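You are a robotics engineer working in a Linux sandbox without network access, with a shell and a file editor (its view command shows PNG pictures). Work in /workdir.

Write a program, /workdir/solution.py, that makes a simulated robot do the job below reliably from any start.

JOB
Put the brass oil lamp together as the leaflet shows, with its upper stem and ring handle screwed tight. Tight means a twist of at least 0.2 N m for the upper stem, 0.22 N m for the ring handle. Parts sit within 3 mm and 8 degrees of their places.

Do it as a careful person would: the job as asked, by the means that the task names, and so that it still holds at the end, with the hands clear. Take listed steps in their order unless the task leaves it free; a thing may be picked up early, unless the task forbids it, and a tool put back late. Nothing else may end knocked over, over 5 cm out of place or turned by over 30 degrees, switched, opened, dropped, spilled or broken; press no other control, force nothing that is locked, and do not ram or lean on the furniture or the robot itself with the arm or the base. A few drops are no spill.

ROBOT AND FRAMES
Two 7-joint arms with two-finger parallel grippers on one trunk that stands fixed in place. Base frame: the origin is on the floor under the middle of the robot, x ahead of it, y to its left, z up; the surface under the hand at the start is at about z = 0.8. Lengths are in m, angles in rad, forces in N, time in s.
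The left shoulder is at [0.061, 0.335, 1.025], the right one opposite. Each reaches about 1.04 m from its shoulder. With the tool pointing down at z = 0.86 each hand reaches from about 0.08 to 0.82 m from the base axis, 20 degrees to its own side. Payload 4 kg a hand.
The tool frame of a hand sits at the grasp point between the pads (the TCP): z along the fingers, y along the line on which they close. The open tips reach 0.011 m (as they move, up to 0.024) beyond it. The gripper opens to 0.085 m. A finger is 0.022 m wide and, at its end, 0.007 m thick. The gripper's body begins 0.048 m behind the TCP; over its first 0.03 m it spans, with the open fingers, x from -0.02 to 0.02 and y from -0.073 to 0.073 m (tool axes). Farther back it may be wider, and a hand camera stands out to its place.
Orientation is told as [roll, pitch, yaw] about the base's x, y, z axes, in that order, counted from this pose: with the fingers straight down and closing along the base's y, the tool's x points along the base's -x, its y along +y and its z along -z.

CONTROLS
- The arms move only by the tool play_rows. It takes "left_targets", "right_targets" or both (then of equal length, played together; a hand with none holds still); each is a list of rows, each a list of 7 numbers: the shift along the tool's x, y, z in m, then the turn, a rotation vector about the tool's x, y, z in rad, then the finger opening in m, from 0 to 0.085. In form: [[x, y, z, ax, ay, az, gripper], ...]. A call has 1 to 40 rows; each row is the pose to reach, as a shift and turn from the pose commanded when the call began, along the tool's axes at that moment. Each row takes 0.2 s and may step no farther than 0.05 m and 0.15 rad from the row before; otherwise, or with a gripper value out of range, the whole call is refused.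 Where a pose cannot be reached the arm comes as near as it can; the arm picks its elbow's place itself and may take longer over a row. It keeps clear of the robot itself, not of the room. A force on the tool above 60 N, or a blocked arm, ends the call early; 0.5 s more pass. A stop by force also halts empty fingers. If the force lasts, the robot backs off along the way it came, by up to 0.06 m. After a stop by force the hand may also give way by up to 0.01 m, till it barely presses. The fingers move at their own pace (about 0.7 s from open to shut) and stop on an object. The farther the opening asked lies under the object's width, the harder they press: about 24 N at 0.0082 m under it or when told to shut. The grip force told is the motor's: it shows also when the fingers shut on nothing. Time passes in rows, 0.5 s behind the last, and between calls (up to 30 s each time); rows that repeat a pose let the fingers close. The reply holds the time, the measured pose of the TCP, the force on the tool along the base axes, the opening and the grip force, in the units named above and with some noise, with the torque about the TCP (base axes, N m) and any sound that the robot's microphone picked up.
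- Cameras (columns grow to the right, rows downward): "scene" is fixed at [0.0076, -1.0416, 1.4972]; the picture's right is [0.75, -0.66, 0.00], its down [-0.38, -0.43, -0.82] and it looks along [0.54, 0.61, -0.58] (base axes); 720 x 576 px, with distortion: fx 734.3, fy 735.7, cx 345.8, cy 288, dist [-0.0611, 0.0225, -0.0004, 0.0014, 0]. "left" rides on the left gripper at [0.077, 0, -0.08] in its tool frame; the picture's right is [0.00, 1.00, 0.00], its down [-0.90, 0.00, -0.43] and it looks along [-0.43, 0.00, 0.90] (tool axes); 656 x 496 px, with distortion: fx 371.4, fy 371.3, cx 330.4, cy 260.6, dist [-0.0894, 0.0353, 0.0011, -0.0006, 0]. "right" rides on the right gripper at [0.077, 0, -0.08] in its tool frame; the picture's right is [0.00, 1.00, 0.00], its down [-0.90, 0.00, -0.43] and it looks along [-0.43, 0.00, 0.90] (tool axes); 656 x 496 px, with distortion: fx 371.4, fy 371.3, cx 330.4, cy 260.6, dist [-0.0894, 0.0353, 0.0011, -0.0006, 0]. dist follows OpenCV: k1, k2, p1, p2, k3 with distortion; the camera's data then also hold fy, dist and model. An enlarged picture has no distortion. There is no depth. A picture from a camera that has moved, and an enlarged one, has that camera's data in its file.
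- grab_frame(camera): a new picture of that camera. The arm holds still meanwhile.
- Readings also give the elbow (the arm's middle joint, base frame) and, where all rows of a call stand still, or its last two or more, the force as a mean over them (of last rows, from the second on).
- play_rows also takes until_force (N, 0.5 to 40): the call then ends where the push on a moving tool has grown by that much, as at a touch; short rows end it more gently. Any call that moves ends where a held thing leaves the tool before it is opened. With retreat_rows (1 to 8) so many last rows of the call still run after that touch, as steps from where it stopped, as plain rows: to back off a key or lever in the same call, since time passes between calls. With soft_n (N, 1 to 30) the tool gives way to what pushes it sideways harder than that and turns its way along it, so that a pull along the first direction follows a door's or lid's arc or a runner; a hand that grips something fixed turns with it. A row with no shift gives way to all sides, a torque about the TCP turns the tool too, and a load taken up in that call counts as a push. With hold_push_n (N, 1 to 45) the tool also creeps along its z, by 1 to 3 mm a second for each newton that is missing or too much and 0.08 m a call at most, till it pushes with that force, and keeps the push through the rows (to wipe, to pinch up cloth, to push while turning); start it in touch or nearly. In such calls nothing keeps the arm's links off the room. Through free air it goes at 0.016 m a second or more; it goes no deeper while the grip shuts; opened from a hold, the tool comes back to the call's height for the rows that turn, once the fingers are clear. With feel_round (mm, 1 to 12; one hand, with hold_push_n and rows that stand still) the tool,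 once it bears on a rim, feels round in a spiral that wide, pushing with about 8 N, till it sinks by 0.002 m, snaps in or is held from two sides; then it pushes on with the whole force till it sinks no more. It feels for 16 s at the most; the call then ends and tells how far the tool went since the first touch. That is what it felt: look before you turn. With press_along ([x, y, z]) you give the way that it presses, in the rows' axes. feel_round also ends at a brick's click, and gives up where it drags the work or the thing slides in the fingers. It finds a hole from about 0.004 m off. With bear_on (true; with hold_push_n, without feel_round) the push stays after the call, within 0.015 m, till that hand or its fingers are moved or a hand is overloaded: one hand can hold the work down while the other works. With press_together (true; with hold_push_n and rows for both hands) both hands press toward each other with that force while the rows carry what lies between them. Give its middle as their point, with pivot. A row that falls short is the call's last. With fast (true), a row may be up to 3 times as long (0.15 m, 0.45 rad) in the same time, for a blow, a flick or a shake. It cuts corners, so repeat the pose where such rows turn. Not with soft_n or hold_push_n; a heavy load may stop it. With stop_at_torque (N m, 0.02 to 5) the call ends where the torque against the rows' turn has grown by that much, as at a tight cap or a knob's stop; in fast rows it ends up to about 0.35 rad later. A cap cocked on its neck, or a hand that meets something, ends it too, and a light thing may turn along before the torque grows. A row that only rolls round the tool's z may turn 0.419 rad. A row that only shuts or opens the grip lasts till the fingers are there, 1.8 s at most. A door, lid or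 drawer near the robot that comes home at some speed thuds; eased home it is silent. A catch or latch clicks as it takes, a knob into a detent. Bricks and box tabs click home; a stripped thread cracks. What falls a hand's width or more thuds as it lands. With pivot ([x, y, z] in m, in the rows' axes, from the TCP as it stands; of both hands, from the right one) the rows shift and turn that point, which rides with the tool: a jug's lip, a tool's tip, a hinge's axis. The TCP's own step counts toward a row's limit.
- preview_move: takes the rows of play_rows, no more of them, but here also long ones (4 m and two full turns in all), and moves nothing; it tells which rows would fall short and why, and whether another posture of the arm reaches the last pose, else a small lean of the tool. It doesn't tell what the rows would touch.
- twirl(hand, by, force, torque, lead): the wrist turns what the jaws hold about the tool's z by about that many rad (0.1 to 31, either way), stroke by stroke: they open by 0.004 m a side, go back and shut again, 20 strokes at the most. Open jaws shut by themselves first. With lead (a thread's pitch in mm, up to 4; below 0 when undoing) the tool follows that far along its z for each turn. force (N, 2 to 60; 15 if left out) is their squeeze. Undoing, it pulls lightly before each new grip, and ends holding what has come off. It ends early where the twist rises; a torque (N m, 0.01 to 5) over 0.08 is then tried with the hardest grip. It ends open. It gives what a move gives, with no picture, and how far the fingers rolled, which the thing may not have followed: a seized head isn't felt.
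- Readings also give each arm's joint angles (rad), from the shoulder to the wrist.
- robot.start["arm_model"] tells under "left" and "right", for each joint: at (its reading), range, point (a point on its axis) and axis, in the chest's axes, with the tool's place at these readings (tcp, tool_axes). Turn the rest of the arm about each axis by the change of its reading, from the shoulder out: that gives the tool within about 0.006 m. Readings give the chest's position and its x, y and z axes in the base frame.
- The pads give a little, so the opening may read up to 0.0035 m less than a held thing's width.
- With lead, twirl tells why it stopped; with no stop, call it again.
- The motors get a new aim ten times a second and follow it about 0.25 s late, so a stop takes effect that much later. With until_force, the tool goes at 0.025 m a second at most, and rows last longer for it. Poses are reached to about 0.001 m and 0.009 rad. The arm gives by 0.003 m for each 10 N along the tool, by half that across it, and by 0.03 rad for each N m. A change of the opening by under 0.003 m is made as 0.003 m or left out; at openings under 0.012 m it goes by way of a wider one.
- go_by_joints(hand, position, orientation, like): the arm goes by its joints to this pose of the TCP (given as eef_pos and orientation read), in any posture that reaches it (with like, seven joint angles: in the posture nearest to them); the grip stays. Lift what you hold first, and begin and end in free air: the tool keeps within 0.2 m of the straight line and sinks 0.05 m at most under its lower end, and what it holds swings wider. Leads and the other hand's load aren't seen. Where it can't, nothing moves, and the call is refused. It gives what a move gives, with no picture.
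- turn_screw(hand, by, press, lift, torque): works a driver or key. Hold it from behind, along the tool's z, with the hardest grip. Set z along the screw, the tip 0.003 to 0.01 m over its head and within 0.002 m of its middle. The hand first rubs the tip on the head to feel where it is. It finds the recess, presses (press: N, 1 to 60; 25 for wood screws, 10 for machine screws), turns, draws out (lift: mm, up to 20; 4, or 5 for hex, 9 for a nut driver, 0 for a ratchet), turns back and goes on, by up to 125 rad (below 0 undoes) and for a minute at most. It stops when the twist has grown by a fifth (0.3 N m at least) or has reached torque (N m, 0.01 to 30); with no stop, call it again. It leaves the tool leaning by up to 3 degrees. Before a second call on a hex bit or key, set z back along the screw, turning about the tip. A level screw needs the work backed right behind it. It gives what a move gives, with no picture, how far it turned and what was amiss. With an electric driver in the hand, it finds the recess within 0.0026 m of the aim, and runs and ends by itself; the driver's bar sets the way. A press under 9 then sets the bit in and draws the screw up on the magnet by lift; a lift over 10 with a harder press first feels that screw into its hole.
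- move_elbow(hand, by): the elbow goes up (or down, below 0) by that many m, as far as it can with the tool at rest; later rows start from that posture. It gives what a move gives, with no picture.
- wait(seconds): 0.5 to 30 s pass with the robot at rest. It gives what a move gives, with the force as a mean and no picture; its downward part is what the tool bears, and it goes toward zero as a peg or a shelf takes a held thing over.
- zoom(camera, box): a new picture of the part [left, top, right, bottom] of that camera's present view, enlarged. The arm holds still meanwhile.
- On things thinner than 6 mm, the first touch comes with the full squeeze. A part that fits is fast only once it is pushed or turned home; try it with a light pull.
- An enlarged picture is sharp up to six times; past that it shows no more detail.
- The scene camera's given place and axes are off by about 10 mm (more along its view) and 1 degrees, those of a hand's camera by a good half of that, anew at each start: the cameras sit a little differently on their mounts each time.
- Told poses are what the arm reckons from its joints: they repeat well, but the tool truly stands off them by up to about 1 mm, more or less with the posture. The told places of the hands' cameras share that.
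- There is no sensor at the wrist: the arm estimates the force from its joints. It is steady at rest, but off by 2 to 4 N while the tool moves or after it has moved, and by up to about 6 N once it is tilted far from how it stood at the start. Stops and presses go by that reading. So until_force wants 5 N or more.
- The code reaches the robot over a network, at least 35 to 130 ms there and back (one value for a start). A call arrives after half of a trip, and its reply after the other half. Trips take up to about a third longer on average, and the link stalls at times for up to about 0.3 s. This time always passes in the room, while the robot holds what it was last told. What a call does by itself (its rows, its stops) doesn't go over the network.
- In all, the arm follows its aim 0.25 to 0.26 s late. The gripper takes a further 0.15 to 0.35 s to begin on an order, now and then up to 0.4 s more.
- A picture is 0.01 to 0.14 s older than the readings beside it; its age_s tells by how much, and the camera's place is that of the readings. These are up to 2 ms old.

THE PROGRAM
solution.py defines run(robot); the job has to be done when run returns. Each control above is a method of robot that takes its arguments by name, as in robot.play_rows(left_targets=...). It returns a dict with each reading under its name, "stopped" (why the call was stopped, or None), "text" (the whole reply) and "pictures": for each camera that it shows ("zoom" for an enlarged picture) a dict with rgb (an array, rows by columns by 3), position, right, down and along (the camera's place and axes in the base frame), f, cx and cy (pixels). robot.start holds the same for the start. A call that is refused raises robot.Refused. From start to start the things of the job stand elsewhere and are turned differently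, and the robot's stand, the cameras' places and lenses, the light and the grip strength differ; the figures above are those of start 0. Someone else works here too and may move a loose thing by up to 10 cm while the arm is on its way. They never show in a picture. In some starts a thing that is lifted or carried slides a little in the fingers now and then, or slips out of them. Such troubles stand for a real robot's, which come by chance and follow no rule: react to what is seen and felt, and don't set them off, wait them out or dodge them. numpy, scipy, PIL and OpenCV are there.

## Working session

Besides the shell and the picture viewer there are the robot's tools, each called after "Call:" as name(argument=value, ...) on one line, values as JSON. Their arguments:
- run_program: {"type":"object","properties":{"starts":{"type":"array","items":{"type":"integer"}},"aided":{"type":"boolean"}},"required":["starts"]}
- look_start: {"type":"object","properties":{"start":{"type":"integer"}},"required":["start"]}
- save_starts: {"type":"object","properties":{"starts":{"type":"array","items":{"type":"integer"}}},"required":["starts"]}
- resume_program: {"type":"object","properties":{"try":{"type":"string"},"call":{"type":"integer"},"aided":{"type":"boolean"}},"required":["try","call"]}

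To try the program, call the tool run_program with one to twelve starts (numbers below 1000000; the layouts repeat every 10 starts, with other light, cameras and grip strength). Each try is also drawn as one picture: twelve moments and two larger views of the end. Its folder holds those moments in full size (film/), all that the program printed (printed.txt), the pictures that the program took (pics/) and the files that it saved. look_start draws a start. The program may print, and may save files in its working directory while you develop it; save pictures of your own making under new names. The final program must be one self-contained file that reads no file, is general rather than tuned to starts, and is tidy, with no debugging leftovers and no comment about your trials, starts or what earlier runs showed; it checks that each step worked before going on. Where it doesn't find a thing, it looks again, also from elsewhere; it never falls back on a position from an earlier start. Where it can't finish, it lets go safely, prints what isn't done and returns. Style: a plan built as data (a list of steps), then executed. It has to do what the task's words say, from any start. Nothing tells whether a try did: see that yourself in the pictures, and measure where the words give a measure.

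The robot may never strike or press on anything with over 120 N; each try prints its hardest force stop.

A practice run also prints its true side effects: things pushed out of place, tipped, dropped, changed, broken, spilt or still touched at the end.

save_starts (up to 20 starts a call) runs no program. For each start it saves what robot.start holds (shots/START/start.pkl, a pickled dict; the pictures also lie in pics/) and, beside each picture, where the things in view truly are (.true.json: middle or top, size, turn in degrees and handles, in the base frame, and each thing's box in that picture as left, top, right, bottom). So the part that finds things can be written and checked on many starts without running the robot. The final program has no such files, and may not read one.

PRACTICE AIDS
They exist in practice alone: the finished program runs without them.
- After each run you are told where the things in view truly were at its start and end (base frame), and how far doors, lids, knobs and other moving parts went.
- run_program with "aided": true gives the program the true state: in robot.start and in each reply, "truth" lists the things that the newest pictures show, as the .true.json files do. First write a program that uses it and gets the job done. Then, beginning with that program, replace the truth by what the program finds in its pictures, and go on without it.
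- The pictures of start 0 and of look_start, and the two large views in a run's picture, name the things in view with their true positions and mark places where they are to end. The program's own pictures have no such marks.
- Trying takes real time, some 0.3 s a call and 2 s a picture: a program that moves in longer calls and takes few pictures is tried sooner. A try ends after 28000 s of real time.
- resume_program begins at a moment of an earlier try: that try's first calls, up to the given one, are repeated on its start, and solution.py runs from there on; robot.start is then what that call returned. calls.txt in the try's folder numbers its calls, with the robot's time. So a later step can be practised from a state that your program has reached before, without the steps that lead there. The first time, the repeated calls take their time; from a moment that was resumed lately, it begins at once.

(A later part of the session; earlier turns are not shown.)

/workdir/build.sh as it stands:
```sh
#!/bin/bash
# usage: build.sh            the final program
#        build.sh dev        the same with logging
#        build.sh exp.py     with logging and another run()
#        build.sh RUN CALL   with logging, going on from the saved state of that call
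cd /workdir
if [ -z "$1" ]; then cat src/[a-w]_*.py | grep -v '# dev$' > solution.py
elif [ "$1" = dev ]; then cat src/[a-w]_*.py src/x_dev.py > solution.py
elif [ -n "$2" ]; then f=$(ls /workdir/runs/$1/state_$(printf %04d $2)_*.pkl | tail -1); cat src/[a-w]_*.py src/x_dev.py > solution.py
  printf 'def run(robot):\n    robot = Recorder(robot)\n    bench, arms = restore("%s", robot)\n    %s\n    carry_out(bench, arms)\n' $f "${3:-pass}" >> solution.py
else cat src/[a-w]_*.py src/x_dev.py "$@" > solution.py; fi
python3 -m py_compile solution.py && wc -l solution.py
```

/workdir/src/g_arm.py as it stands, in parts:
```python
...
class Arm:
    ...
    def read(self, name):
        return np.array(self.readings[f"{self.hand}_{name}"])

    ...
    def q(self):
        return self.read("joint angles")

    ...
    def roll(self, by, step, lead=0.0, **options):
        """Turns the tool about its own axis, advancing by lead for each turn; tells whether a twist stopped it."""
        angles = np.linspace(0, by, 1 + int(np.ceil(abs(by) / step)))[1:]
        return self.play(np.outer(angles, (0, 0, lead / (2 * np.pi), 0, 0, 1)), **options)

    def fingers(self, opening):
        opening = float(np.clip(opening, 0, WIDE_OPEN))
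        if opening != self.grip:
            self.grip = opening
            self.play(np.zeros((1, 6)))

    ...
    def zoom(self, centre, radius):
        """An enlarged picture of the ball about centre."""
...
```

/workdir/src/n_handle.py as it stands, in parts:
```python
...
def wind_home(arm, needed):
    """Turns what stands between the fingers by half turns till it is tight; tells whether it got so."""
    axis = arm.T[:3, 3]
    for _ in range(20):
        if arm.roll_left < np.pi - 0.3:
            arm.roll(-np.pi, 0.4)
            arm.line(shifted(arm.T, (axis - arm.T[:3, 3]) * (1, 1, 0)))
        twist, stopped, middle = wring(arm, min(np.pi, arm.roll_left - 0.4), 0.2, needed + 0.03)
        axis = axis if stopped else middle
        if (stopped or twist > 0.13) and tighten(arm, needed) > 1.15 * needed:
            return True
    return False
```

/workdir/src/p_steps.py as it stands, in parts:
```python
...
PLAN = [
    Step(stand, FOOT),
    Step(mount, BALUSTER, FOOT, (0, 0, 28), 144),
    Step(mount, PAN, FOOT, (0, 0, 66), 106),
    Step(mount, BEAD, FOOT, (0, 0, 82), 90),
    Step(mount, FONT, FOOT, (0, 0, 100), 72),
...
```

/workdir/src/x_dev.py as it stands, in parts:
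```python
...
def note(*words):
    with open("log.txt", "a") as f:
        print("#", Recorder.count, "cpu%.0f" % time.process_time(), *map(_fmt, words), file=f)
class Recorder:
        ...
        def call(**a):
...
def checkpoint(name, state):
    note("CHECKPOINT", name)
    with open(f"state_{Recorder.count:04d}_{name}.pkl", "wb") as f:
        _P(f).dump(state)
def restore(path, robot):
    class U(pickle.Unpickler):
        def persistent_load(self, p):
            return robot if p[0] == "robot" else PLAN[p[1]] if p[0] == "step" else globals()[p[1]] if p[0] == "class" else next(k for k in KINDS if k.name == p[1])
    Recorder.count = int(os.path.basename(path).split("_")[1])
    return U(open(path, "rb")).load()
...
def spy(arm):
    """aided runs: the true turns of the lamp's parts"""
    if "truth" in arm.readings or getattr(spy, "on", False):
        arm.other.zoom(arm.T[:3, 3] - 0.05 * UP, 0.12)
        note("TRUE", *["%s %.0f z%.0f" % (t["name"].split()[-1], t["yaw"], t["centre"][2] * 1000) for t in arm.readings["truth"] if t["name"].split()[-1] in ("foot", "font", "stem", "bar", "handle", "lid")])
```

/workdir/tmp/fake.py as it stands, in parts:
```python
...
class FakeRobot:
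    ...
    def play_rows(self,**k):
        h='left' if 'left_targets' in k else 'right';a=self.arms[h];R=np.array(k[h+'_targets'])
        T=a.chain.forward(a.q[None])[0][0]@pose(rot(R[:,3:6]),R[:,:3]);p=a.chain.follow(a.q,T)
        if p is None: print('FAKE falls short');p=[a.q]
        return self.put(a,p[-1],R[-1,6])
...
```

View /workdir/tmp/o.png

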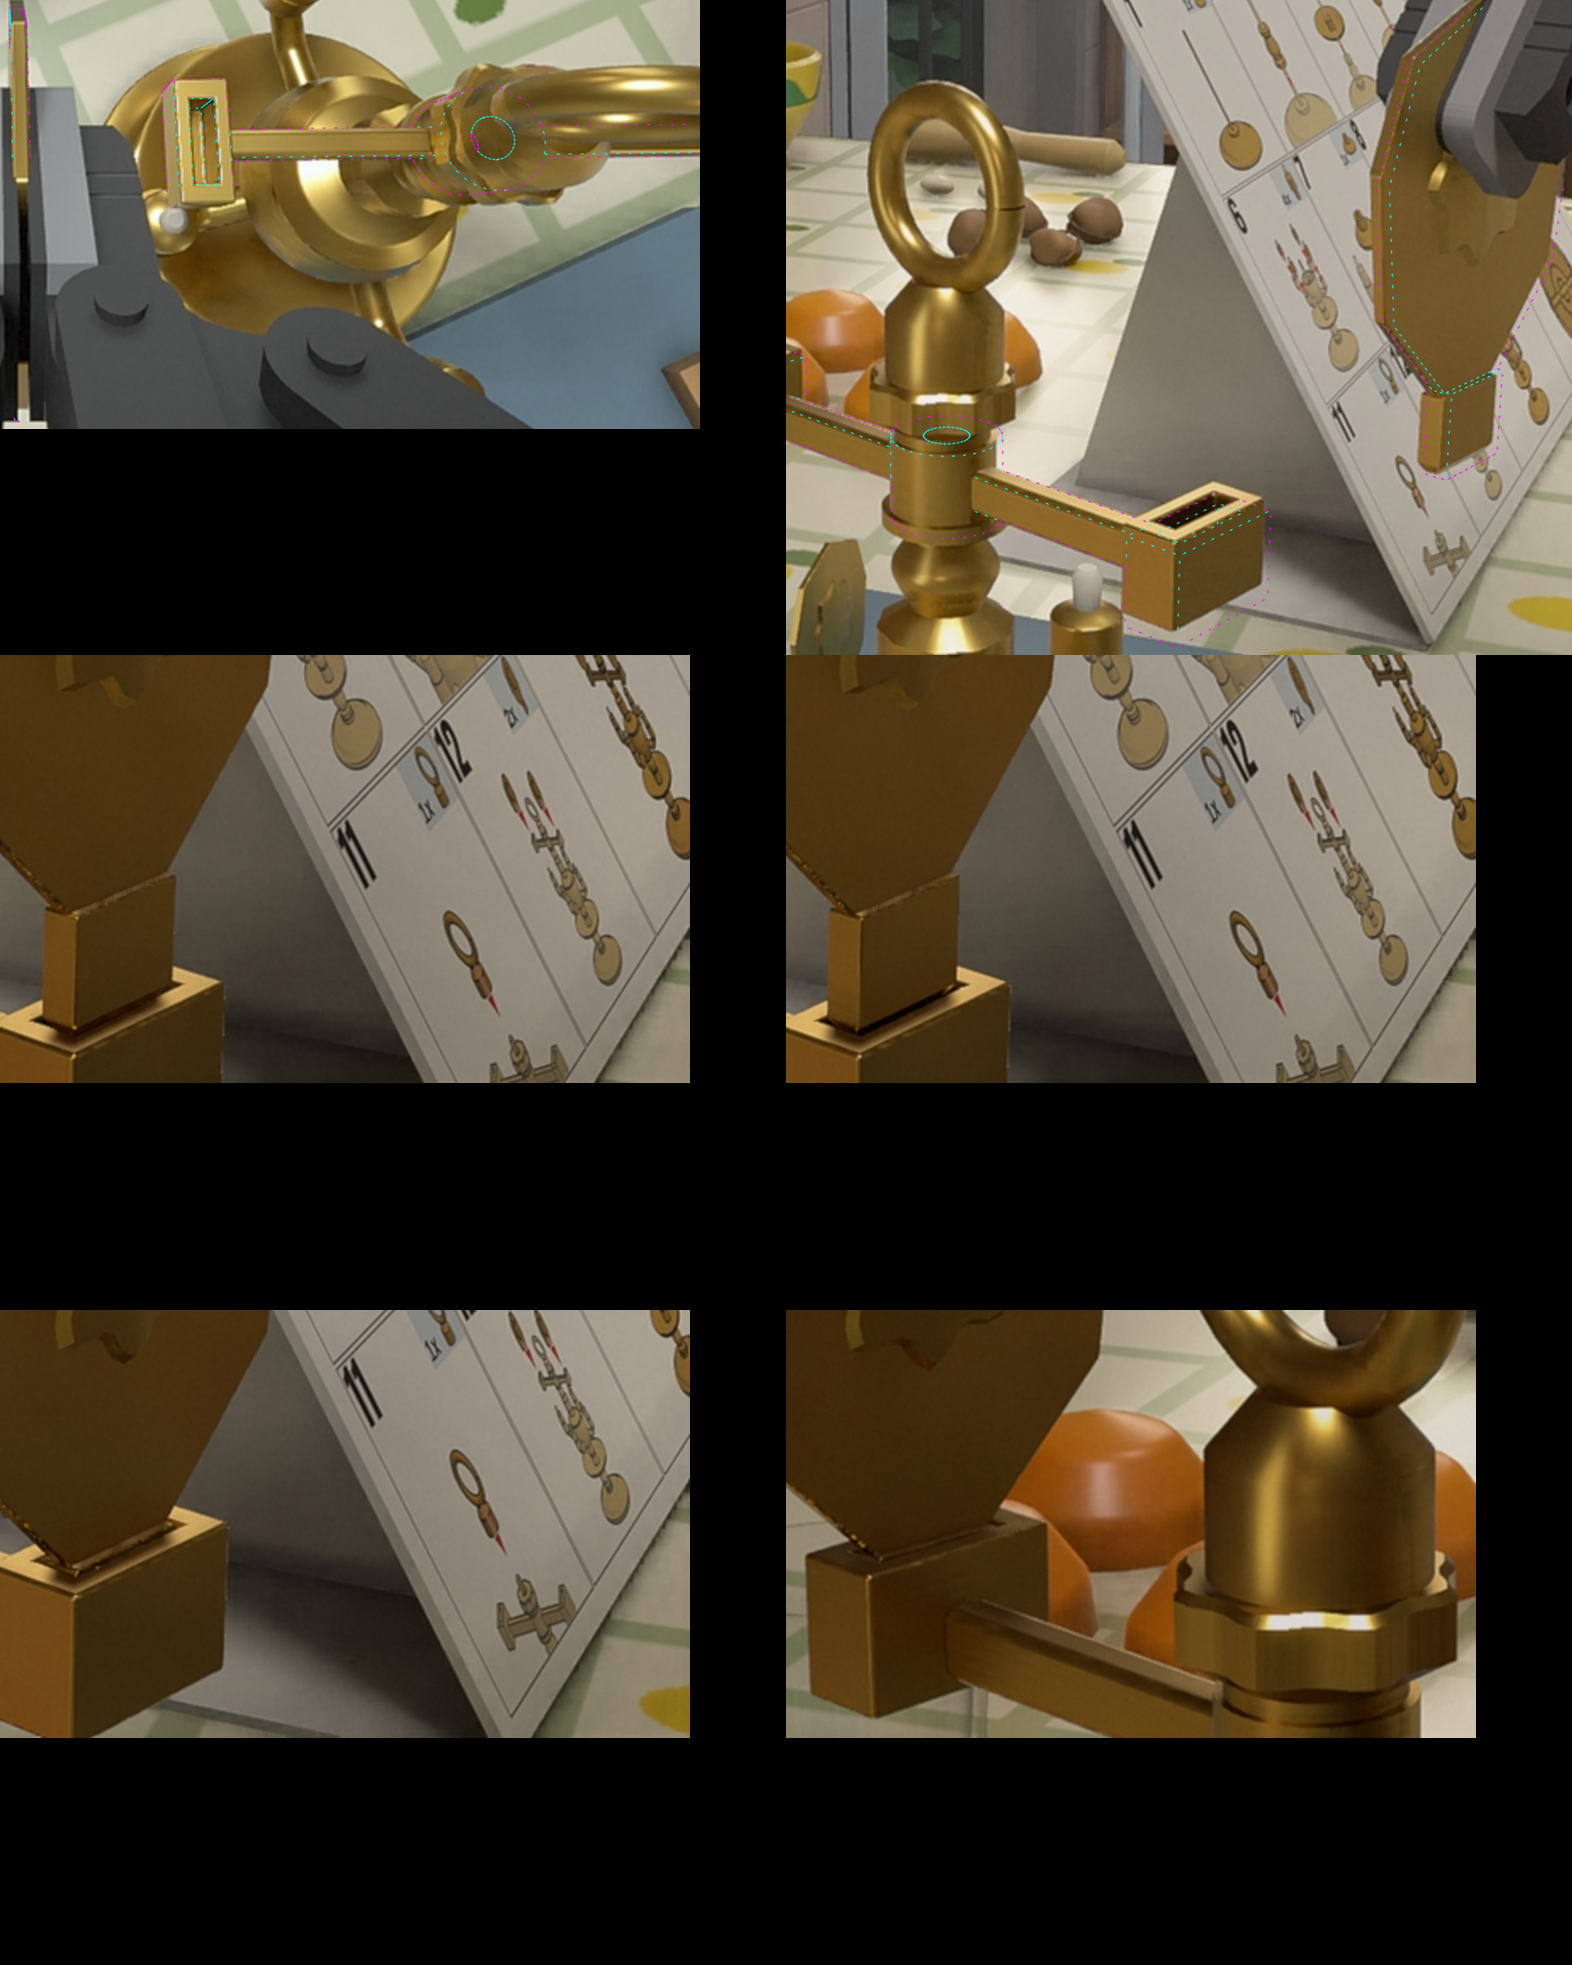

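Call:
resume_program(try="021_start34", call=519, aided=true)

```text
start 34: the program crashed; ended at 880 s after 69 calls; force stops 0; side effects: none; picture: runs/025_start34/film.png
truly, at the start (base frame, m): lamp foot middle [0.699, -0.064, 0.886], turned -92.0 degrees; baluster middle [0.544, 0.227, 0.833], turned -55.0 degrees; drip pan middle [0.725, 0.24, 0.822], turned -90.0 degrees; brass bead middle [0.554, 0.136, 0.823], turned -3.0 degrees; oil font middle [0.71, 0.11, 0.834], turned -45.0 degrees; wick holder middle [0.57, 0.27, 0.822], turned -90.0 degrees; wick holder middle [0.564, 0.31, 0.818], turned -158.0 degrees; wick holder middle [0.62, 0.27, 0.822], turned -90.0 degrees; wick holder middle [0.62, 0.22, 0.822], turned -90.0 degrees; font lid middle [0.585, -0.205, 0.824], turned -90.0 degrees; shade bar middle [0.659, -0.288, 0.822], turned -178.0 degrees; fluted collar middle [0.578, -0.378, 0.82], turned -52.0 degrees; lamp shade middle [0.75, -0.22, 0.85], turned 0.0 degrees; lamp shade middle [0.75, -0.295, 0.85], turned 0.0 degrees; upper stem middle [0.785, -0.186, 0.826], turned -169.0 degrees; ring handle middle [0.639, -0.388, 0.822], turned -136.0 degrees
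truly, at the end (base frame, m): lamp foot middle [0.628, -0.09, 0.886], turned -90.0 degrees; baluster middle [0.628, -0.089, 0.847], turned 159.0 degrees; drip pan middle [0.628, -0.09, 0.874], turned 173.0 degrees; brass bead middle [0.627, -0.09, 0.891], turned 5.0 degrees; oil font middle [0.628, -0.09, 0.92], turned -11.0 degrees; wick holder middle [0.685, -0.101, 0.946], turned -85.0 degrees; wick holder middle [0.571, -0.08, 0.946], turned -43.0 degrees; wick holder middle [0.638, -0.034, 0.946], turned -133.0 degrees; wick holder middle [0.617, -0.147, 0.946], turned -122.0 degrees; font lid middle [0.628, -0.09, 0.95], turned -86.0 degrees; shade bar middle [0.659, -0.288, 0.822], turned -178.0 degrees; fluted collar middle [0.578, -0.378, 0.82], turned -52.0 degrees; lamp shade middle [0.75, -0.22, 0.85], turned 0.0 degrees; lamp shade middle [0.75, -0.295, 0.85], turned 0.0 degrees; upper stem middle [0.628, -0.09, 0.998], turned 165.0 degrees; ring handle middle [0.639, -0.388, 0.822], turned -136.0 degrees
Traceback (most recent call last):
  File "solution.py", line 2429, in run
    check_seats(bench, arms, [stem, bench.part(FONT)])
    ~~~~~~~~~~~^^^^^^^^^^^^^^^^^^^^^^^^^^^^^^^^^^^^^^^
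  File "solution.py", line 1867, in check_seats
    examine(bench, arms, list(sites.values()))
    ~~~~~~~^^^^^^^^^^^^^^^^^^^^^^^^^^^^^^^^^^^
  File "solution.py", line 1760, in examine
    get_ready(bench, arm)
    ~~~~~~~~~^^^^^^^^^^^^
  File "solution.py", line 1717, in get_ready
    make_way(bench, arm.other)
    ~~~~~~~~^^^^^^^^^^^^^^^^^^
  File "solution.py", line 1599, in make_way
    travel(bench, arm, arm.rest)
    ~~~~~~^^^^^^^^^^^^^^^^^^^^^^
  File "solution.py", line 1592, in travel
    raise Trouble("there is no free way for the arm")
<run_path>.Trouble: there is no free way for the arm
```

```bash
cd /workdir; grep -E '^#|TEXT|^R|twirl' runs/025_start34/log.txt | grep -v "rated" | cut -c1-190; tail -12 runs/025_start34/log.txt | cut -c1-200
```

```text
# 520 cpu2 TRUE foot -90 z886 font -6 z920 lid -80 z950 bar -178 z822 stem 175 z998 handle -136 z822
# 523 cpu2 wring 0.07 False twist 0.30 [627.27 -89.02 994.61] 4.08
# 524 cpu2 TRUE foot -90 z886 font -6 z920 lid -81 z950 bar -178 z822 stem 174 z998 handle -136 z822
# 527 cpu2 wring 0.07 False twist 0.25 [627.22 -88.82 994.71] 4.02
# 528 cpu2 TRUE foot -90 z886 font -7 z920 lid -81 z950 bar -178 z822 stem 172 z998 handle -136 z822
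# 531 cpu2 wring 0.07 False twist 0.29 [627.27 -89.12 994.86] 3.95
# 532 cpu2 TRUE foot -90 z886 font -7 z920 lid -82 z950 bar -178 z822 stem 170 z998 handle -136 z822
# 535 cpu2 wring 0.07 False twist 0.25 [627.27 -88.97 994.96] 3.89
# 536 cpu2 TRUE foot -90 z886 font -8 z920 lid -82 z950 bar -178 z822 stem 170 z998 handle -136 z822
# 539 cpu2 wring 0.07 False twist 0.27 [627.27 -88.82 995.01] 3.82
# 540 cpu2 TRUE foot -90 z886 font -8 z920 lid -83 z950 bar -178 z822 stem 169 z998 handle -136 z822
# 543 cpu2 wring 0.07 False twist 0.16 [627.32 -89.02 994.86] 3.75
# 544 cpu2 TRUE foot -90 z886 font -8 z920 lid -83 z950 bar -178 z822 stem 169 z998 handle -136 z822
# 547 cpu2 wring 0.07 False twist 0.16 [627.37 -88.97 994.91] 3.68
# 548 cpu2 TRUE foot -90 z886 font -8 z920 lid -83 z950 bar -178 z822 stem 169 z998 handle -136 z822
# 548 cpu2 slow slip
# 551 cpu2 wring 0.60 False twist 0.19 [627.32 -89.17 994.91] 3.12
# 552 cpu2 TRUE foot -90 z886 font -9 z920 lid -84 z950 bar -178 z822 stem 167 z998 handle -136 z822
# 555 cpu2 wring 0.60 False twist -0.03 [627.12 -89.37 994.56] 2.54
# 556 cpu2 TRUE foot -90 z886 font -10 z920 lid -85 z950 bar -178 z822 stem 166 z998 handle -136 z822
# 556 cpu2 quick slip
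# 559 cpu2 wring 0.60 False twist -0.02 [627.02 -89.42 994.11] 2.10
# 560 cpu2 TRUE foot -90 z886 font -10 z920 lid -85 z950 bar -178 z822 stem 166 z998 handle -136 z822
# 561 cpu2 twirl
562 t846 twirl r {'by': 1.0, 'force': 60, 'torque': 0.45, 'lead': 1.25} -> [626.7 -89.6 994. ] F [-0.9  1.3  0.2] M [-0.06 -0.18 -0.14] gap 39.6/0 
    TEXT fingers rolled: 0.995 | strokes: 1
# 564 cpu2 TRUE foot -90 z886 font -11 z920 lid -86 z950 bar -178 z822 stem 165 z998 handle -136 z822
# 568 cpu3 check lamp foot [0.39 0.9 ] [ 11. 134.] [ 1.33 -1.39 -0.22] [-0. -0. -0.]
# 568 cpu3 check oil font [0.31 0.34] [459. 471.] [-1.11  1.98  0.96] [-0.    0.   -3.07]
# 568 cpu3 check wick holder [0.27 0.31] [77. 39.] [-2.02  1.49  0.29] [ 0.01 -0.01 -0.04]
# 568 cpu3 check wick holder [0.56 0.69] [74. 27.] [-4.51  1.13 -0.46] [-0.19 -1.19 -0.2 ]
# 568 cpu3 check wick holder [0.27 0.32] [87. 91.] [-1.52  0.95  0.23] [-0.14 -0.16  0.01]
# 568 cpu3 check wick holder [0.24 0.13] [84. 68.] [-1.01  1.44 -0.28] [0.11 0.25 0.  ]
# 568 cpu3 check upper stem [0.64 0.7 ] [271. 223.] [1.13 0.14 0.21] [-0.45  0.42  0.37]
577 t872 go_by_joints r {'position': [0.448, -0.017, 1.06]} -> [ 447.3  -16.6 1060. ] F [1.  1.9 3.8] M [ 0.06  0.19 -0.53] gap 84.8/0 
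578 zoom r {'box': [192, 82, 471, 293]}
579 zoom r {'box': [280, 163, 430, 276]}
580 zoom r {'box': [329, 103, 461, 203]}
581 zoom r {'box': [250, 77, 375, 171]}
582 t875 go_by_joints r {'position': [0.362, -0.364, 1.0]} -> [ 361.8 -364.6 1000.3] F [-0.1  2.6  4.1] M [ 0.34 -0.01 -0.19] gap 84.8/0 
583 t878 go_by_joints r {'position': [0.465, -0.161, 0.985]} -> [ 465.1 -160.   984.6] F [-1.1  1.   4.1] M [ 0.18 -0.26 -0.1 ] gap 84.8/0 
584 t880 go_by_joints r {'position': [0.464, 0.072, 0.986]} -> [463.6  71.7 985.1] F [0.4 3.  3.9] M [ 0.08 -0.05 -0.45] gap 84.8/0 
585 zoom r {'box': [191, 82, 470, 293]}
586 zoom r {'box': [305, 128, 454, 241]}
587 zoom r {'box': [316, 97, 439, 190]}
588 zoom r {'box': [231, 96, 352, 187]}
```

```bash
cd /workdir; cat > tmp/e11.py <<'EOF'
def run(robot):
    robot = Recorder(robot)
    Recorder.count = 662
    def play(a, g, n=1): return robot.play_rows(right_targets=[[0, 0, 0, 0, 0, a * (k + 1) / n, g] for k in range(n)])
    def true():
        r = robot.zoom(camera="left", box=[150, 40, 500, 330])
        return " ".join("%s %.0f" % (t["name"].split()[-1], t["yaw"]) for t in r["truth"] if t["name"].split()[-1] in ("foot", "font", "stem", "bar", "handle", "lid", "collar")) + " wicks %s" % [t["centre"][2] for t in r["truth"] if "wick" in t["name"]]
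    mz = lambda r: r["right_moment"][2]
    note(true())
    for k in range(22):
        a = mz(play(0, 0))
        b = mz(play(0.1, 0, 2))
        c = mz(robot.wait(seconds=0.5)); d = mz(robot.wait(seconds=1.5)); e = mz(robot.wait(seconds=3))
        r = play(0, 0.02); f = mz(r); g = mz(robot.wait(seconds=0.5))
        note(k, "q7 %.1f" % np.degrees(r["right_joint angles"][6]), "shut", a - g, "rolled", b - g, "waits", c - g, d - g, e - g, "open", f - g, "bias", g, true())
EOF
./build.sh tmp/e11.py
```

```text
2420 solution.py
```

Call:
resume_program(try="024_start34", call=662, aided=true)

```text
start 34: the program ran to its end; ended at 1431 s after 177 calls; force stops 0; side effects: none; picture: runs/026_start34/film.png
truly, at the start (base frame, m): lamp foot middle [0.699, -0.064, 0.886], turned -92.0 degrees; baluster middle [0.544, 0.227, 0.833], turned -55.0 degrees; drip pan middle [0.725, 0.24, 0.822], turned -90.0 degrees; brass bead middle [0.554, 0.136, 0.823], turned -3.0 degrees; oil font middle [0.71, 0.11, 0.834], turned -45.0 degrees; wick holder middle [0.57, 0.27, 0.822], turned -90.0 degrees; wick holder middle [0.564, 0.31, 0.818], turned -158.0 degrees; wick holder middle [0.62, 0.27, 0.822], turned -90.0 degrees; wick holder middle [0.62, 0.22, 0.822], turned -90.0 degrees; font lid middle [0.585, -0.205, 0.824], turned -90.0 degrees; shade bar middle [0.659, -0.288, 0.822], turned -178.0 degrees; fluted collar middle [0.578, -0.378, 0.82], turned -52.0 degrees; lamp shade middle [0.75, -0.22, 0.85], turned 0.0 degrees; lamp shade middle [0.75, -0.295, 0.85], turned 0.0 degrees; upper stem middle [0.785, -0.186, 0.826], turned -169.0 degrees; ring handle middle [0.639, -0.388, 0.822], turned -136.0 degrees
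truly, at the end (base frame, m): lamp foot middle [0.628, -0.092, 0.886], turned -112.0 degrees; baluster middle [0.629, -0.091, 0.847], turned 132.0 degrees; drip pan middle [0.629, -0.092, 0.874], turned 142.0 degrees; brass bead middle [0.628, -0.092, 0.891], turned -32.0 degrees; oil font middle [0.628, -0.092, 0.92], turned -54.0 degrees; wick holder middle [0.662, -0.14, 0.946], turned -129.0 degrees; wick holder middle [0.594, -0.045, 0.946], turned -87.0 degrees; wick holder middle [0.675, -0.058, 0.946], turned -177.0 degrees; wick holder middle [0.581, -0.126, 0.946], turned -166.0 degrees; font lid middle [0.629, -0.092, 0.95], turned -131.0 degrees; shade bar middle [0.629, -0.092, 1.008], turned 82.0 degrees; fluted collar middle [0.629, -0.092, 1.02], turned -122.0 degrees; lamp shade middle [0.75, -0.22, 0.85], turned 0.0 degrees; lamp shade middle [0.75, -0.295, 0.85], turned 0.0 degrees; upper stem middle [0.628, -0.092, 0.998], turned 94.0 degrees; ring handle middle [0.628, -0.092, 1.053], turned 60.0 degrees
```

```bash
cd /workdir; grep -E '^#|TEXT|^R' runs/026_start34/log.txt | cut -c1-230
```

```text
# 663 cpu2 foot -90 font -6 lid -81 bar 173 collar -30 stem 171 handle 180 wicks [0.946, 0.946, 0.946, 0.946]
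# 671 cpu2 0 q7 -33.3 shut 0.03 rolled 0.17 waits 0.09 0.09 0.08 open 0.00 bias 0.11 foot -90 font -7 lid -81 bar 172 collar -32 stem 170 handle 175 wicks [0.946, 0.946, 0.946, 0.946]
# 679 cpu2 1 q7 -38.9 shut 0.04 rolled 0.20 waits 0.11 0.09 0.08 open 0.00 bias 0.10 foot -90 font -7 lid -82 bar 168 collar -35 stem 166 handle 169 wicks [0.946, 0.946, 0.946, 0.946]
# 687 cpu2 2 q7 -44.4 shut 0.14 rolled 0.30 waits 0.15 0.10 0.09 open 0.00 bias 0.00 foot -90 font -8 lid -83 bar 164 collar -39 stem 162 handle 164 wicks [0.946, 0.946, 0.946, 0.946]
# 695 cpu2 3 q7 -50.1 shut 0.08 rolled 0.28 waits 0.18 0.12 0.10 open -0.01 bias -0.03 foot -90 font -9 lid -83 bar 160 collar -43 stem 159 handle 158 wicks [0.946, 0.946, 0.946, 0.946]
# 703 cpu2 4 q7 -55.6 shut 0.03 rolled 0.43 waits 0.31 0.16 0.12 open -0.01 bias 0.03 foot -90 font -10 lid -85 bar 156 collar -47 stem 156 handle 152 wicks [0.946, 0.946, 0.946, 0.946]
# 711 cpu2 5 q7 -61.3 shut 0.16 rolled 0.40 waits 0.39 0.31 0.14 open -0.01 bias -0.05 foot -90 font -12 lid -87 bar 152 collar -51 stem 152 handle 147 wicks [0.946, 0.946, 0.946, 0.946]
# 719 cpu2 6 q7 -66.8 shut 0.08 rolled 0.40 waits 0.38 0.35 0.19 open 0.00 bias 0.01 foot -90 font -14 lid -89 bar 148 collar -55 stem 149 handle 141 wicks [0.946, 0.946, 0.946, 0.946]
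# 727 cpu2 7 q7 -72.1 shut 0.17 rolled 0.42 waits 0.40 0.39 0.27 open 0.00 bias 0.02 foot -91 font -16 lid -91 bar 144 collar -60 stem 146 handle 136 wicks [0.946, 0.946, 0.946, 0.946]
# 735 cpu2 8 q7 -77.9 shut 0.29 rolled 0.45 waits 0.41 0.40 0.36 open -0.01 bias -0.03 foot -91 font -18 lid -93 bar 139 collar -64 stem 142 handle 131 wicks [0.946, 0.946, 0.946, 0.946]
# 743 cpu2 9 q7 -83.2 shut 0.40 rolled 0.42 waits 0.40 0.39 0.38 open 0.00 bias -0.12 foot -91 font -19 lid -95 bar 135 collar -68 stem 139 handle 126 wicks [0.946, 0.946, 0.946, 0.946]
# 751 cpu2 10 q7 -89.1 shut 0.35 rolled 0.47 waits 0.45 0.44 0.42 open 0.01 bias -0.11 foot -91 font -21 lid -97 bar 132 collar -72 stem 137 handle 121 wicks [0.946, 0.946, 0.946, 0.946]
# 759 cpu2 11 q7 -94.2 shut 0.32 rolled 0.49 waits 0.44 0.43 0.42 open 0.00 bias -0.04 foot -91 font -23 lid -98 bar 129 collar -75 stem 134 handle 117 wicks [0.946, 0.946, 0.946, 0.946]
# 767 cpu2 12 q7 -100.0 shut 0.32 rolled 0.50 waits 0.45 0.43 0.42 open 0.00 bias 0.04 foot -91 font -24 lid -100 bar 125 collar -78 stem 132 handle 113 wicks [0.946, 0.946, 0.946, 0.946]
# 775 cpu2 13 q7 -105.5 shut 0.49 rolled 0.56 waits 0.47 0.46 0.44 open 0.01 bias 0.01 foot -91 font -25 lid -101 bar 122 collar -81 stem 129 handle 108 wicks [0.946, 0.946, 0.946, 0.946]
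# 783 cpu3 14 q7 -111.0 shut 0.52 rolled 0.62 waits 0.53 0.51 0.49 open 0.00 bias -0.08 foot -92 font -27 lid -103 bar 119 collar -85 stem 127 handle 104 wicks [0.946, 0.946, 0.946, 0.946]
# 791 cpu3 15 q7 -116.5 shut 0.43 rolled 0.61 waits 0.50 0.49 0.48 open 0.00 bias -0.05 foot -92 font -28 lid -104 bar 116 collar -88 stem 125 handle 100 wicks [0.946, 0.946, 0.946, 0.946]
# 799 cpu3 16 q7 -121.7 shut 0.39 rolled 0.69 waits 0.53 0.52 0.50 open 0.00 bias 0.01 foot -92 font -30 lid -106 bar 113 collar -91 stem 122 handle 96 wicks [0.946, 0.946, 0.946, 0.946]
# 807 cpu3 17 q7 -127.4 shut 0.54 rolled 0.70 waits 0.54 0.53 0.52 open 0.01 bias -0.02 foot -92 font -31 lid -107 bar 110 collar -94 stem 120 handle 92 wicks [0.946, 0.946, 0.946, 0.946]
# 815 cpu3 18 q7 -132.7 shut 0.52 rolled 0.70 waits 0.54 0.52 0.51 open 0.00 bias -0.01 foot -92 font -32 lid -109 bar 107 collar -96 stem 118 handle 87 wicks [0.946, 0.946, 0.946, 0.946]
# 823 cpu3 19 q7 -138.1 shut 0.49 rolled 0.73 waits 0.55 0.53 0.51 open 0.00 bias 0.03 foot -92 font -34 lid -110 bar 105 collar -99 stem 116 handle 83 wicks [0.946, 0.946, 0.946, 0.946]
# 831 cpu3 20 q7 -143.7 shut 0.60 rolled 0.45 waits 0.36 0.35 0.34 open 0.00 bias -0.04 foot -112 font -53 lid -130 bar 84 collar -120 stem 96 handle 62 wicks [0.946, 0.946, 0.946, 0.946]
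# 839 cpu3 21 q7 -149.3 shut 0.28 rolled 0.42 waits 0.35 0.34 0.33 open 0.00 bias -0.08 foot -112 font -54 lid -131 bar 82 collar -122 stem 94 handle 60 wicks [0.946, 0.946, 0.946, 0.946]
```

```bash
cd /workdir
cat > tmp/e12.py <<'EOF'
def run(robot):
    robot = Recorder(robot)
    Recorder.count = 519
    def play(a, g, n=1, z=0): return robot.play_rows(right_targets=[[0, 0, z * (k + 1) / n, 0, 0, a * (k + 1) / n, g] for k in range(n)])
    def true():
        r = robot.zoom(camera="left", box=[150, 40, 500, 330])
        return " ".join("%s %.0f" % (t["name"].split()[-1], t["yaw"]) for t in r["truth"] if t["name"].split()[-1] in ("foot", "font", "stem", "lid")) + " wicks %s" % [t["centre"][2] for t in r["truth"] if "wick" in t["name"]]
    mz = lambda r: r["right_moment"][2]
    note(true())
    for by, count in ((0.52, 6), (0.26, 6), (1.04, 3), (0.52, 6), (0.13, 8)):
        play(0, 0)
        for k in range(count):
            r = play(by, 0, 40)
            note("by", by, "t", r["time"], "M", mz(r), "gap", r["right_finger_gap"] * 1000, np.array(r["right_eef_pos"]) * 1000, true())
        play(0, 0.04)
        play(-by * count, 0.04, 10)
        for k in range(4):
            play(0, 0)
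            b = mz(play(0.13, 0, 2))
            c = mz(robot.wait(seconds=2)); d = mz(robot.wait(seconds=3))
            r = play(0, 0.04); g = mz(r)
            note("  probe", b - g, c - g, d - g, true() if k == 3 else "")
        play(-0.52, 0.04, 2)
EOF
./build.sh tmp/e12.py
```

```text
2428 solution.py
```

Call:
resume_program(try="021_start34", call=519, aided=true)

```text
start 34: the program ran to its end; ended at 1264 s after 184 calls; force stops 0; side effects: none; picture: runs/027_start34/film.png
truly, at the start (base frame, m): lamp foot middle [0.699, -0.064, 0.886], turned -92.0 degrees; baluster middle [0.544, 0.227, 0.833], turned -55.0 degrees; drip pan middle [0.725, 0.24, 0.822], turned -90.0 degrees; brass bead middle [0.554, 0.136, 0.823], turned -3.0 degrees; oil font middle [0.71, 0.11, 0.834], turned -45.0 degrees; wick holder middle [0.57, 0.27, 0.822], turned -90.0 degrees; wick holder middle [0.564, 0.31, 0.818], turned -158.0 degrees; wick holder middle [0.62, 0.27, 0.822], turned -90.0 degrees; wick holder middle [0.62, 0.22, 0.822], turned -90.0 degrees; font lid middle [0.585, -0.205, 0.824], turned -90.0 degrees; shade bar middle [0.659, -0.288, 0.822], turned -178.0 degrees; fluted collar middle [0.578, -0.378, 0.82], turned -52.0 degrees; lamp shade middle [0.75, -0.22, 0.85], turned 0.0 degrees; lamp shade middle [0.75, -0.295, 0.85], turned 0.0 degrees; upper stem middle [0.785, -0.186, 0.826], turned -169.0 degrees; ring handle middle [0.639, -0.388, 0.822], turned -136.0 degrees
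truly, at the end (base frame, m): lamp foot middle [0.627, -0.09, 0.886], turned -92.0 degrees; baluster middle [0.628, -0.089, 0.847], turned 154.0 degrees; drip pan middle [0.628, -0.09, 0.874], turned 166.0 degrees; brass bead middle [0.627, -0.09, 0.891], turned -6.0 degrees; oil font middle [0.627, -0.09, 0.92], turned -26.0 degrees; wick holder middle [0.68, -0.116, 0.946], turned -100.0 degrees; wick holder middle [0.575, -0.066, 0.946], turned -58.0 degrees; wick holder middle [0.652, -0.038, 0.946], turned -148.0 degrees; wick holder middle [0.602, -0.143, 0.946], turned -137.0 degrees; font lid middle [0.628, -0.09, 0.95], turned -102.0 degrees; shade bar middle [0.659, -0.288, 0.822], turned -178.0 degrees; fluted collar middle [0.578, -0.378, 0.82], turned -52.0 degrees; lamp shade middle [0.75, -0.22, 0.85], turned 0.0 degrees; lamp shade middle [0.75, -0.295, 0.85], turned 0.0 degrees; upper stem middle [0.627, -0.09, 0.998], turned 145.0 degrees; ring handle middle [0.639, -0.388, 0.822], turned -136.0 degrees
```

```bash
cd /workdir; grep -E '^#|TEXT|^R' runs/027_start34/log.txt | cut -c1-200 | sed 's/wicks \[0.946, 0.946, 0.946, 0.946\]//'
```

```text
# 520 cpu1 foot -90 font -6 lid -80 stem 175 
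# 523 cpu1 by 0.52 t 800.80 M 0.14 gap 26.80 [626.9 -90.  994.7] foot -90 font -9 lid -83 stem 169 
# 525 cpu1 by 0.52 t 809.50 M 0.18 gap 25.90 [626.9 -89.7 994.7] foot -90 font -10 lid -85 stem 168 
# 527 cpu2 by 0.52 t 818.10 M -0.07 gap 26.50 [626.7 -89.7 994.6] foot -90 font -11 lid -86 stem 166 
# 529 cpu2 by 0.52 t 826.70 M 0.22 gap 26.80 [626.6 -89.5 994.5] foot -90 font -13 lid -88 stem 164 
# 531 cpu2 by 0.52 t 835.30 M 0.24 gap 25.20 [626.6 -89.5 994.5] foot -90 font -13 lid -88 stem 163 
# 533 cpu2 by 0.52 t 843.90 M 0.12 gap 26.80 [626.8 -89.8 994.4] foot -90 font -15 lid -90 stem 161 
# 540 cpu2   probe 0.04 -0.13 -0.11 
# 545 cpu2   probe 0.20 0.18 0.01 
# 550 cpu2   probe 0.29 0.18 0.03 
# 556 cpu2   probe 0.22 0.12 0.12 foot -91 font -15 lid -91 stem 160 
# 560 cpu2 by 0.26 t 898.20 M -0.02 gap 25.90 [627.1 -89.4 994.6] foot -91 font -15 lid -91 stem 160 
# 562 cpu2 by 0.26 t 906.80 M 0.23 gap 26.50 [627.1 -89.  994.5] foot -91 font -17 lid -92 stem 158 
# 564 cpu2 by 0.26 t 915.50 M 0.26 gap 26.80 [627.1 -89.4 994.4] foot -91 font -18 lid -93 stem 157 
# 566 cpu2 by 0.26 t 924.10 M 0.00 gap 25.60 [626.9 -89.7 994.4] foot -91 font -18 lid -93 stem 157 
# 568 cpu2 by 0.26 t 932.70 M 0.38 gap 25.90 [626.7 -89.8 994.4] foot -91 font -19 lid -94 stem 155 
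# 570 cpu2 by 0.26 t 941.30 M 0.12 gap 26.80 [626.7 -89.7 994.3] foot -91 font -19 lid -95 stem 154 
# 577 cpu2   probe 0.05 -0.13 -0.08 
# 582 cpu2   probe 0.00 -0.01 0.01 
# 587 cpu2   probe 0.17 0.06 0.15 
# 593 cpu2   probe 0.29 0.07 0.16 foot -91 font -20 lid -95 stem 153 
# 597 cpu2 by 1.04 t 993.80 M -0.01 gap 25.90 [626.7 -89.5 994.6] foot -91 font -20 lid -96 stem 153 
# 599 cpu2 by 1.04 t 1002.40 M 0.35 gap 25.60 [626.5 -89.5 994.4] foot -91 font -21 lid -96 stem 152 
# 601 cpu2 by 1.04 t 1011.00 M 0.21 gap 26.80 [626.8 -90.2 994.5] foot -91 font -21 lid -97 stem 151 
# 608 cpu3   probe 0.11 0.07 -0.06 
# 613 cpu3   probe 0.02 -0.09 0.05 
# 618 cpu3   probe 0.02 0.02 -0.17 
# 624 cpu3   probe 0.30 0.12 0.05 foot -91 font -21 lid -97 stem 151 
# 628 cpu3 by 0.52 t 1064.60 M 0.29 gap 25.60 [627.  -89.  994.4] foot -91 font -22 lid -97 stem 151 
# 630 cpu3 by 0.52 t 1073.20 M 0.02 gap 26.50 [626.6 -89.7 994.3] foot -91 font -22 lid -98 stem 150 
# 632 cpu3 by 0.52 t 1081.80 M 0.31 gap 26.80 [626.8 -89.6 994.2] foot -91 font -23 lid -98 stem 149 
# 634 cpu3 by 0.52 t 1090.40 M 0.37 gap 25.60 [626.5 -89.7 994.3] foot -91 font -23 lid -99 stem 149 
# 636 cpu3 by 0.52 t 1099.00 M 0.13 gap 26.80 [626.7 -89.8 994.2] foot -91 font -23 lid -99 stem 148 
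# 638 cpu3 by 0.52 t 1107.60 M 0.17 gap 26.80 [626.5 -89.5 994.2] foot -92 font -24 lid -100 stem 147 
# 645 cpu3   probe 0.16 -0.02 -0.05 
# 650 cpu3   probe 0.06 -0.05 0.03 
# 655 cpu3   probe -0.02 -0.07 -0.02 
# 661 cpu3   probe 0.27 0.23 0.09 foot -92 font -24 lid -100 stem 147 
# 665 cpu3 by 0.13 t 1161.40 M 0.04 gap 26.80 [626.9 -89.3 995.4] foot -92 font -24 lid -100 stem 147 
# 667 cpu3 by 0.13 t 1170.00 M -0.01 gap 26.80 [627.  -89.5 995.4] foot -92 font -24 lid -100 stem 147 
# 669 cpu3 by 0.13 t 1178.60 M 0.05 gap 25.90 [627.  -89.5 995.5] foot -92 font -24 lid -100 stem 147 
# 671 cpu3 by 0.13 t 1187.20 M 0.26 gap 25.60 [626.9 -89.1 995.2] foot -92 font -24 lid -100 stem 147 
# 673 cpu3 by 0.13 t 1195.80 M 0.36 gap 25.90 [627.  -89.  995.1] foot -92 font -25 lid -101 stem 146 
# 675 cpu3 by 0.13 t 1204.40 M 0.26 gap 26.80 [627.1 -89.  995. ] foot -92 font -26 lid -102 stem 145 
# 677 cpu3 by 0.13 t 1213.00 M 0.16 gap 26.80 [627.  -89.3 995. ] foot -92 font -26 lid -102 stem 145 
# 679 cpu3 by 0.13 t 1221.70 M 0.12 gap 26.80 [627.  -89.3 995. ] foot -92 font -26 lid -102 stem 144 
# 686 cpu3   probe 0.19 0.00 -0.02 
# 691 cpu4   probe 0.11 -0.11 -0.15 
# 696 cpu4   probe 0.01 -0.03 -0.16 
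# 702 cpu4   probe 0.03 0.06 -0.04 foot -92 font -26 lid -102 stem 145 
```

```bash
cd /workdir
cat > tmp/e13.py <<'EOF'
def run(robot):
    global tighten
    robot = Recorder(robot)
    bench, arms = restore("/workdir/runs/023_start34/state_0496_s12.pkl", robot)
    spy.on = True
    def true():
        r = robot.zoom(camera="left", box=[150, 40, 500, 330])
        return " ".join("%s %.0f z%.0f" % (t["name"].split()[-1], t["yaw"], t["centre"][2] * 1000) for t in r["truth"] if t["name"].split()[-1] in ("font", "stem", "bar", "handle"))
    def tighten(arm, needed):
        mz = lambda: arm.read("moment")[2]
        if arm.roll_left < 2.2: arm.roll(-np.pi, 0.4)
        for k in range(16):
            arm.fingers(0); a = mz()
            arm.roll(0.1, 0.05); b = mz()
            arm.call("wait", seconds=1); c = mz()
            arm.call("wait", seconds=4); d = mz()
            if k % 4 == 3: arm.call("wait", seconds=30)
            e = mz()
            arm.fingers(0.02); g = mz()
            note(k, "q7 %.1f" % np.degrees(arm.q[6]), "shut", a - g, "rolled", b - g, "waits", c - g, d - g, e - g, "bias", g, true())
            if k == 3 and b - g < 0.06: return 0
        return 1
    for step in PLAN[14:16]:
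        bench.done[step] = step.action(bench, arms, step)
        checkpoint("s%d" % PLAN.index(step), (bench, arms))
EOF
sed -i 's/twist, stopped, middle = wring(arm, min(np.pi, arm.roll_left - 0.4), 0.2, needed + 0.03)/twist, stopped, middle = wring(arm, min(np.pi, arm.roll_left - 0.4), 0.2, needed + 0.03)/' src/n_handle.py; ./build.sh tmp/e13.py
```

```text
2430 solution.py
```

Call:
resume_program(try="023_start34", call=496, aided=true)

```text
start 34: the program crashed; ended at 893 s after 27 calls; force stops 0; side effects: velon ring is still touched; picture: runs/028_start34/film.png
truly, at the start (base frame, m): lamp foot middle [0.699, -0.064, 0.886], turned -92.0 degrees; baluster middle [0.544, 0.227, 0.833], turned -55.0 degrees; drip pan middle [0.725, 0.24, 0.822], turned -90.0 degrees; brass bead middle [0.554, 0.136, 0.823], turned -3.0 degrees; oil font middle [0.71, 0.11, 0.834], turned -45.0 degrees; wick holder middle [0.57, 0.27, 0.822], turned -90.0 degrees; wick holder middle [0.564, 0.31, 0.818], turned -158.0 degrees; wick holder middle [0.62, 0.27, 0.822], turned -90.0 degrees; wick holder middle [0.62, 0.22, 0.822], turned -90.0 degrees; font lid middle [0.585, -0.205, 0.824], turned -90.0 degrees; shade bar middle [0.659, -0.288, 0.822], turned -178.0 degrees; fluted collar middle [0.578, -0.378, 0.82], turned -52.0 degrees; lamp shade middle [0.75, -0.22, 0.85], turned 0.0 degrees; lamp shade middle [0.75, -0.295, 0.85], turned 0.0 degrees; upper stem middle [0.785, -0.186, 0.826], turned -169.0 degrees; ring handle middle [0.639, -0.388, 0.822], turned -136.0 degrees
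truly, at the end (base frame, m): lamp foot middle [0.627, -0.09, 0.886], turned -90.0 degrees; baluster middle [0.628, -0.089, 0.847], turned 160.0 degrees; drip pan middle [0.628, -0.089, 0.874], turned 174.0 degrees; brass bead middle [0.627, -0.09, 0.891], turned 8.0 degrees; oil font middle [0.628, -0.09, 0.92], turned -6.0 degrees; wick holder middle [0.686, -0.096, 0.946], turned -81.0 degrees; wick holder middle [0.57, -0.084, 0.946], turned -39.0 degrees; wick holder middle [0.634, -0.033, 0.946], turned -129.0 degrees; wick holder middle [0.621, -0.148, 0.946], turned -117.0 degrees; font lid middle [0.628, -0.089, 0.95], turned -81.0 degrees; shade bar middle [0.627, -0.089, 1.008], turned 173.0 degrees; fluted collar middle [0.578, -0.378, 0.82], turned -52.0 degrees; lamp shade middle [0.75, -0.22, 0.85], turned 0.0 degrees; lamp shade middle [0.75, -0.295, 0.85], turned 0.0 degrees; upper stem middle [0.627, -0.09, 0.998], turned 171.0 degrees; ring handle middle [0.62, -0.09, 1.08], turned -179.0 degrees
Traceback (most recent call last):
  File "solution.py", line 2429, in run
    bench.done[step] = step.action(bench, arms, step)
                       ~~~~~~~~~~~^^^^^^^^^^^^^^^^^^^
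  File "solution.py", line 2176, in mount
    raise Trouble(f"the {thing.kind.name} has slid in the fingers")
<run_path>.Trouble: the ring handle has slid in the fingers
```

```bash
cd /workdir; grep -E '^#|TEXT|^R' runs/028_start34/log.txt | grep -v "check " | cut -c1-200 | sed 's/foot -90 z886//; s/lid -8. z950//'
```

```text
# 496 cpu3 plan ring handle right 1.43 w22 | tilt 21 az -47 camz 0.36 open 40 c 0.32 | tilt 80 az 90 camz -0.98 open 40 c 0.30
# 501 cpu4 pick ring handle right [0.82] [273.] [-0.72 -0.76 -0.18] 0.21
# 504 cpu4 gripped 21.60 22.00
# 512 cpu5 sight ring handle [0.5 0.7] [-1.43  0.07  0.51] [0.62 2.43 0.72] lamp [0.7  0.74] [44. 51.] [-0.58  3.24 -0.2 ] -0.00
# 515 cpu5 sight ring handle [0.55 0.72] [-0.31  0.12  0.62] [ 0.7  -0.04  0.28] lamp [0.75 0.74] [47. 51.] [-0.28  1.83  0.48] -0.00
# 517 cpu5 over [ 0.07 -0.45 -0.47]
# 518 cpu5 entry True [-0.13 -0.15 -1.27]
# 523 cpu5 sight ring handle [0.59 0.85] [-0.76  0.42  3.5 ] [-1.22  1.13  0.13] lamp [0.7  0.75] [43. 52.] [-0.06 -0.35  0.1 ] -0.00
```

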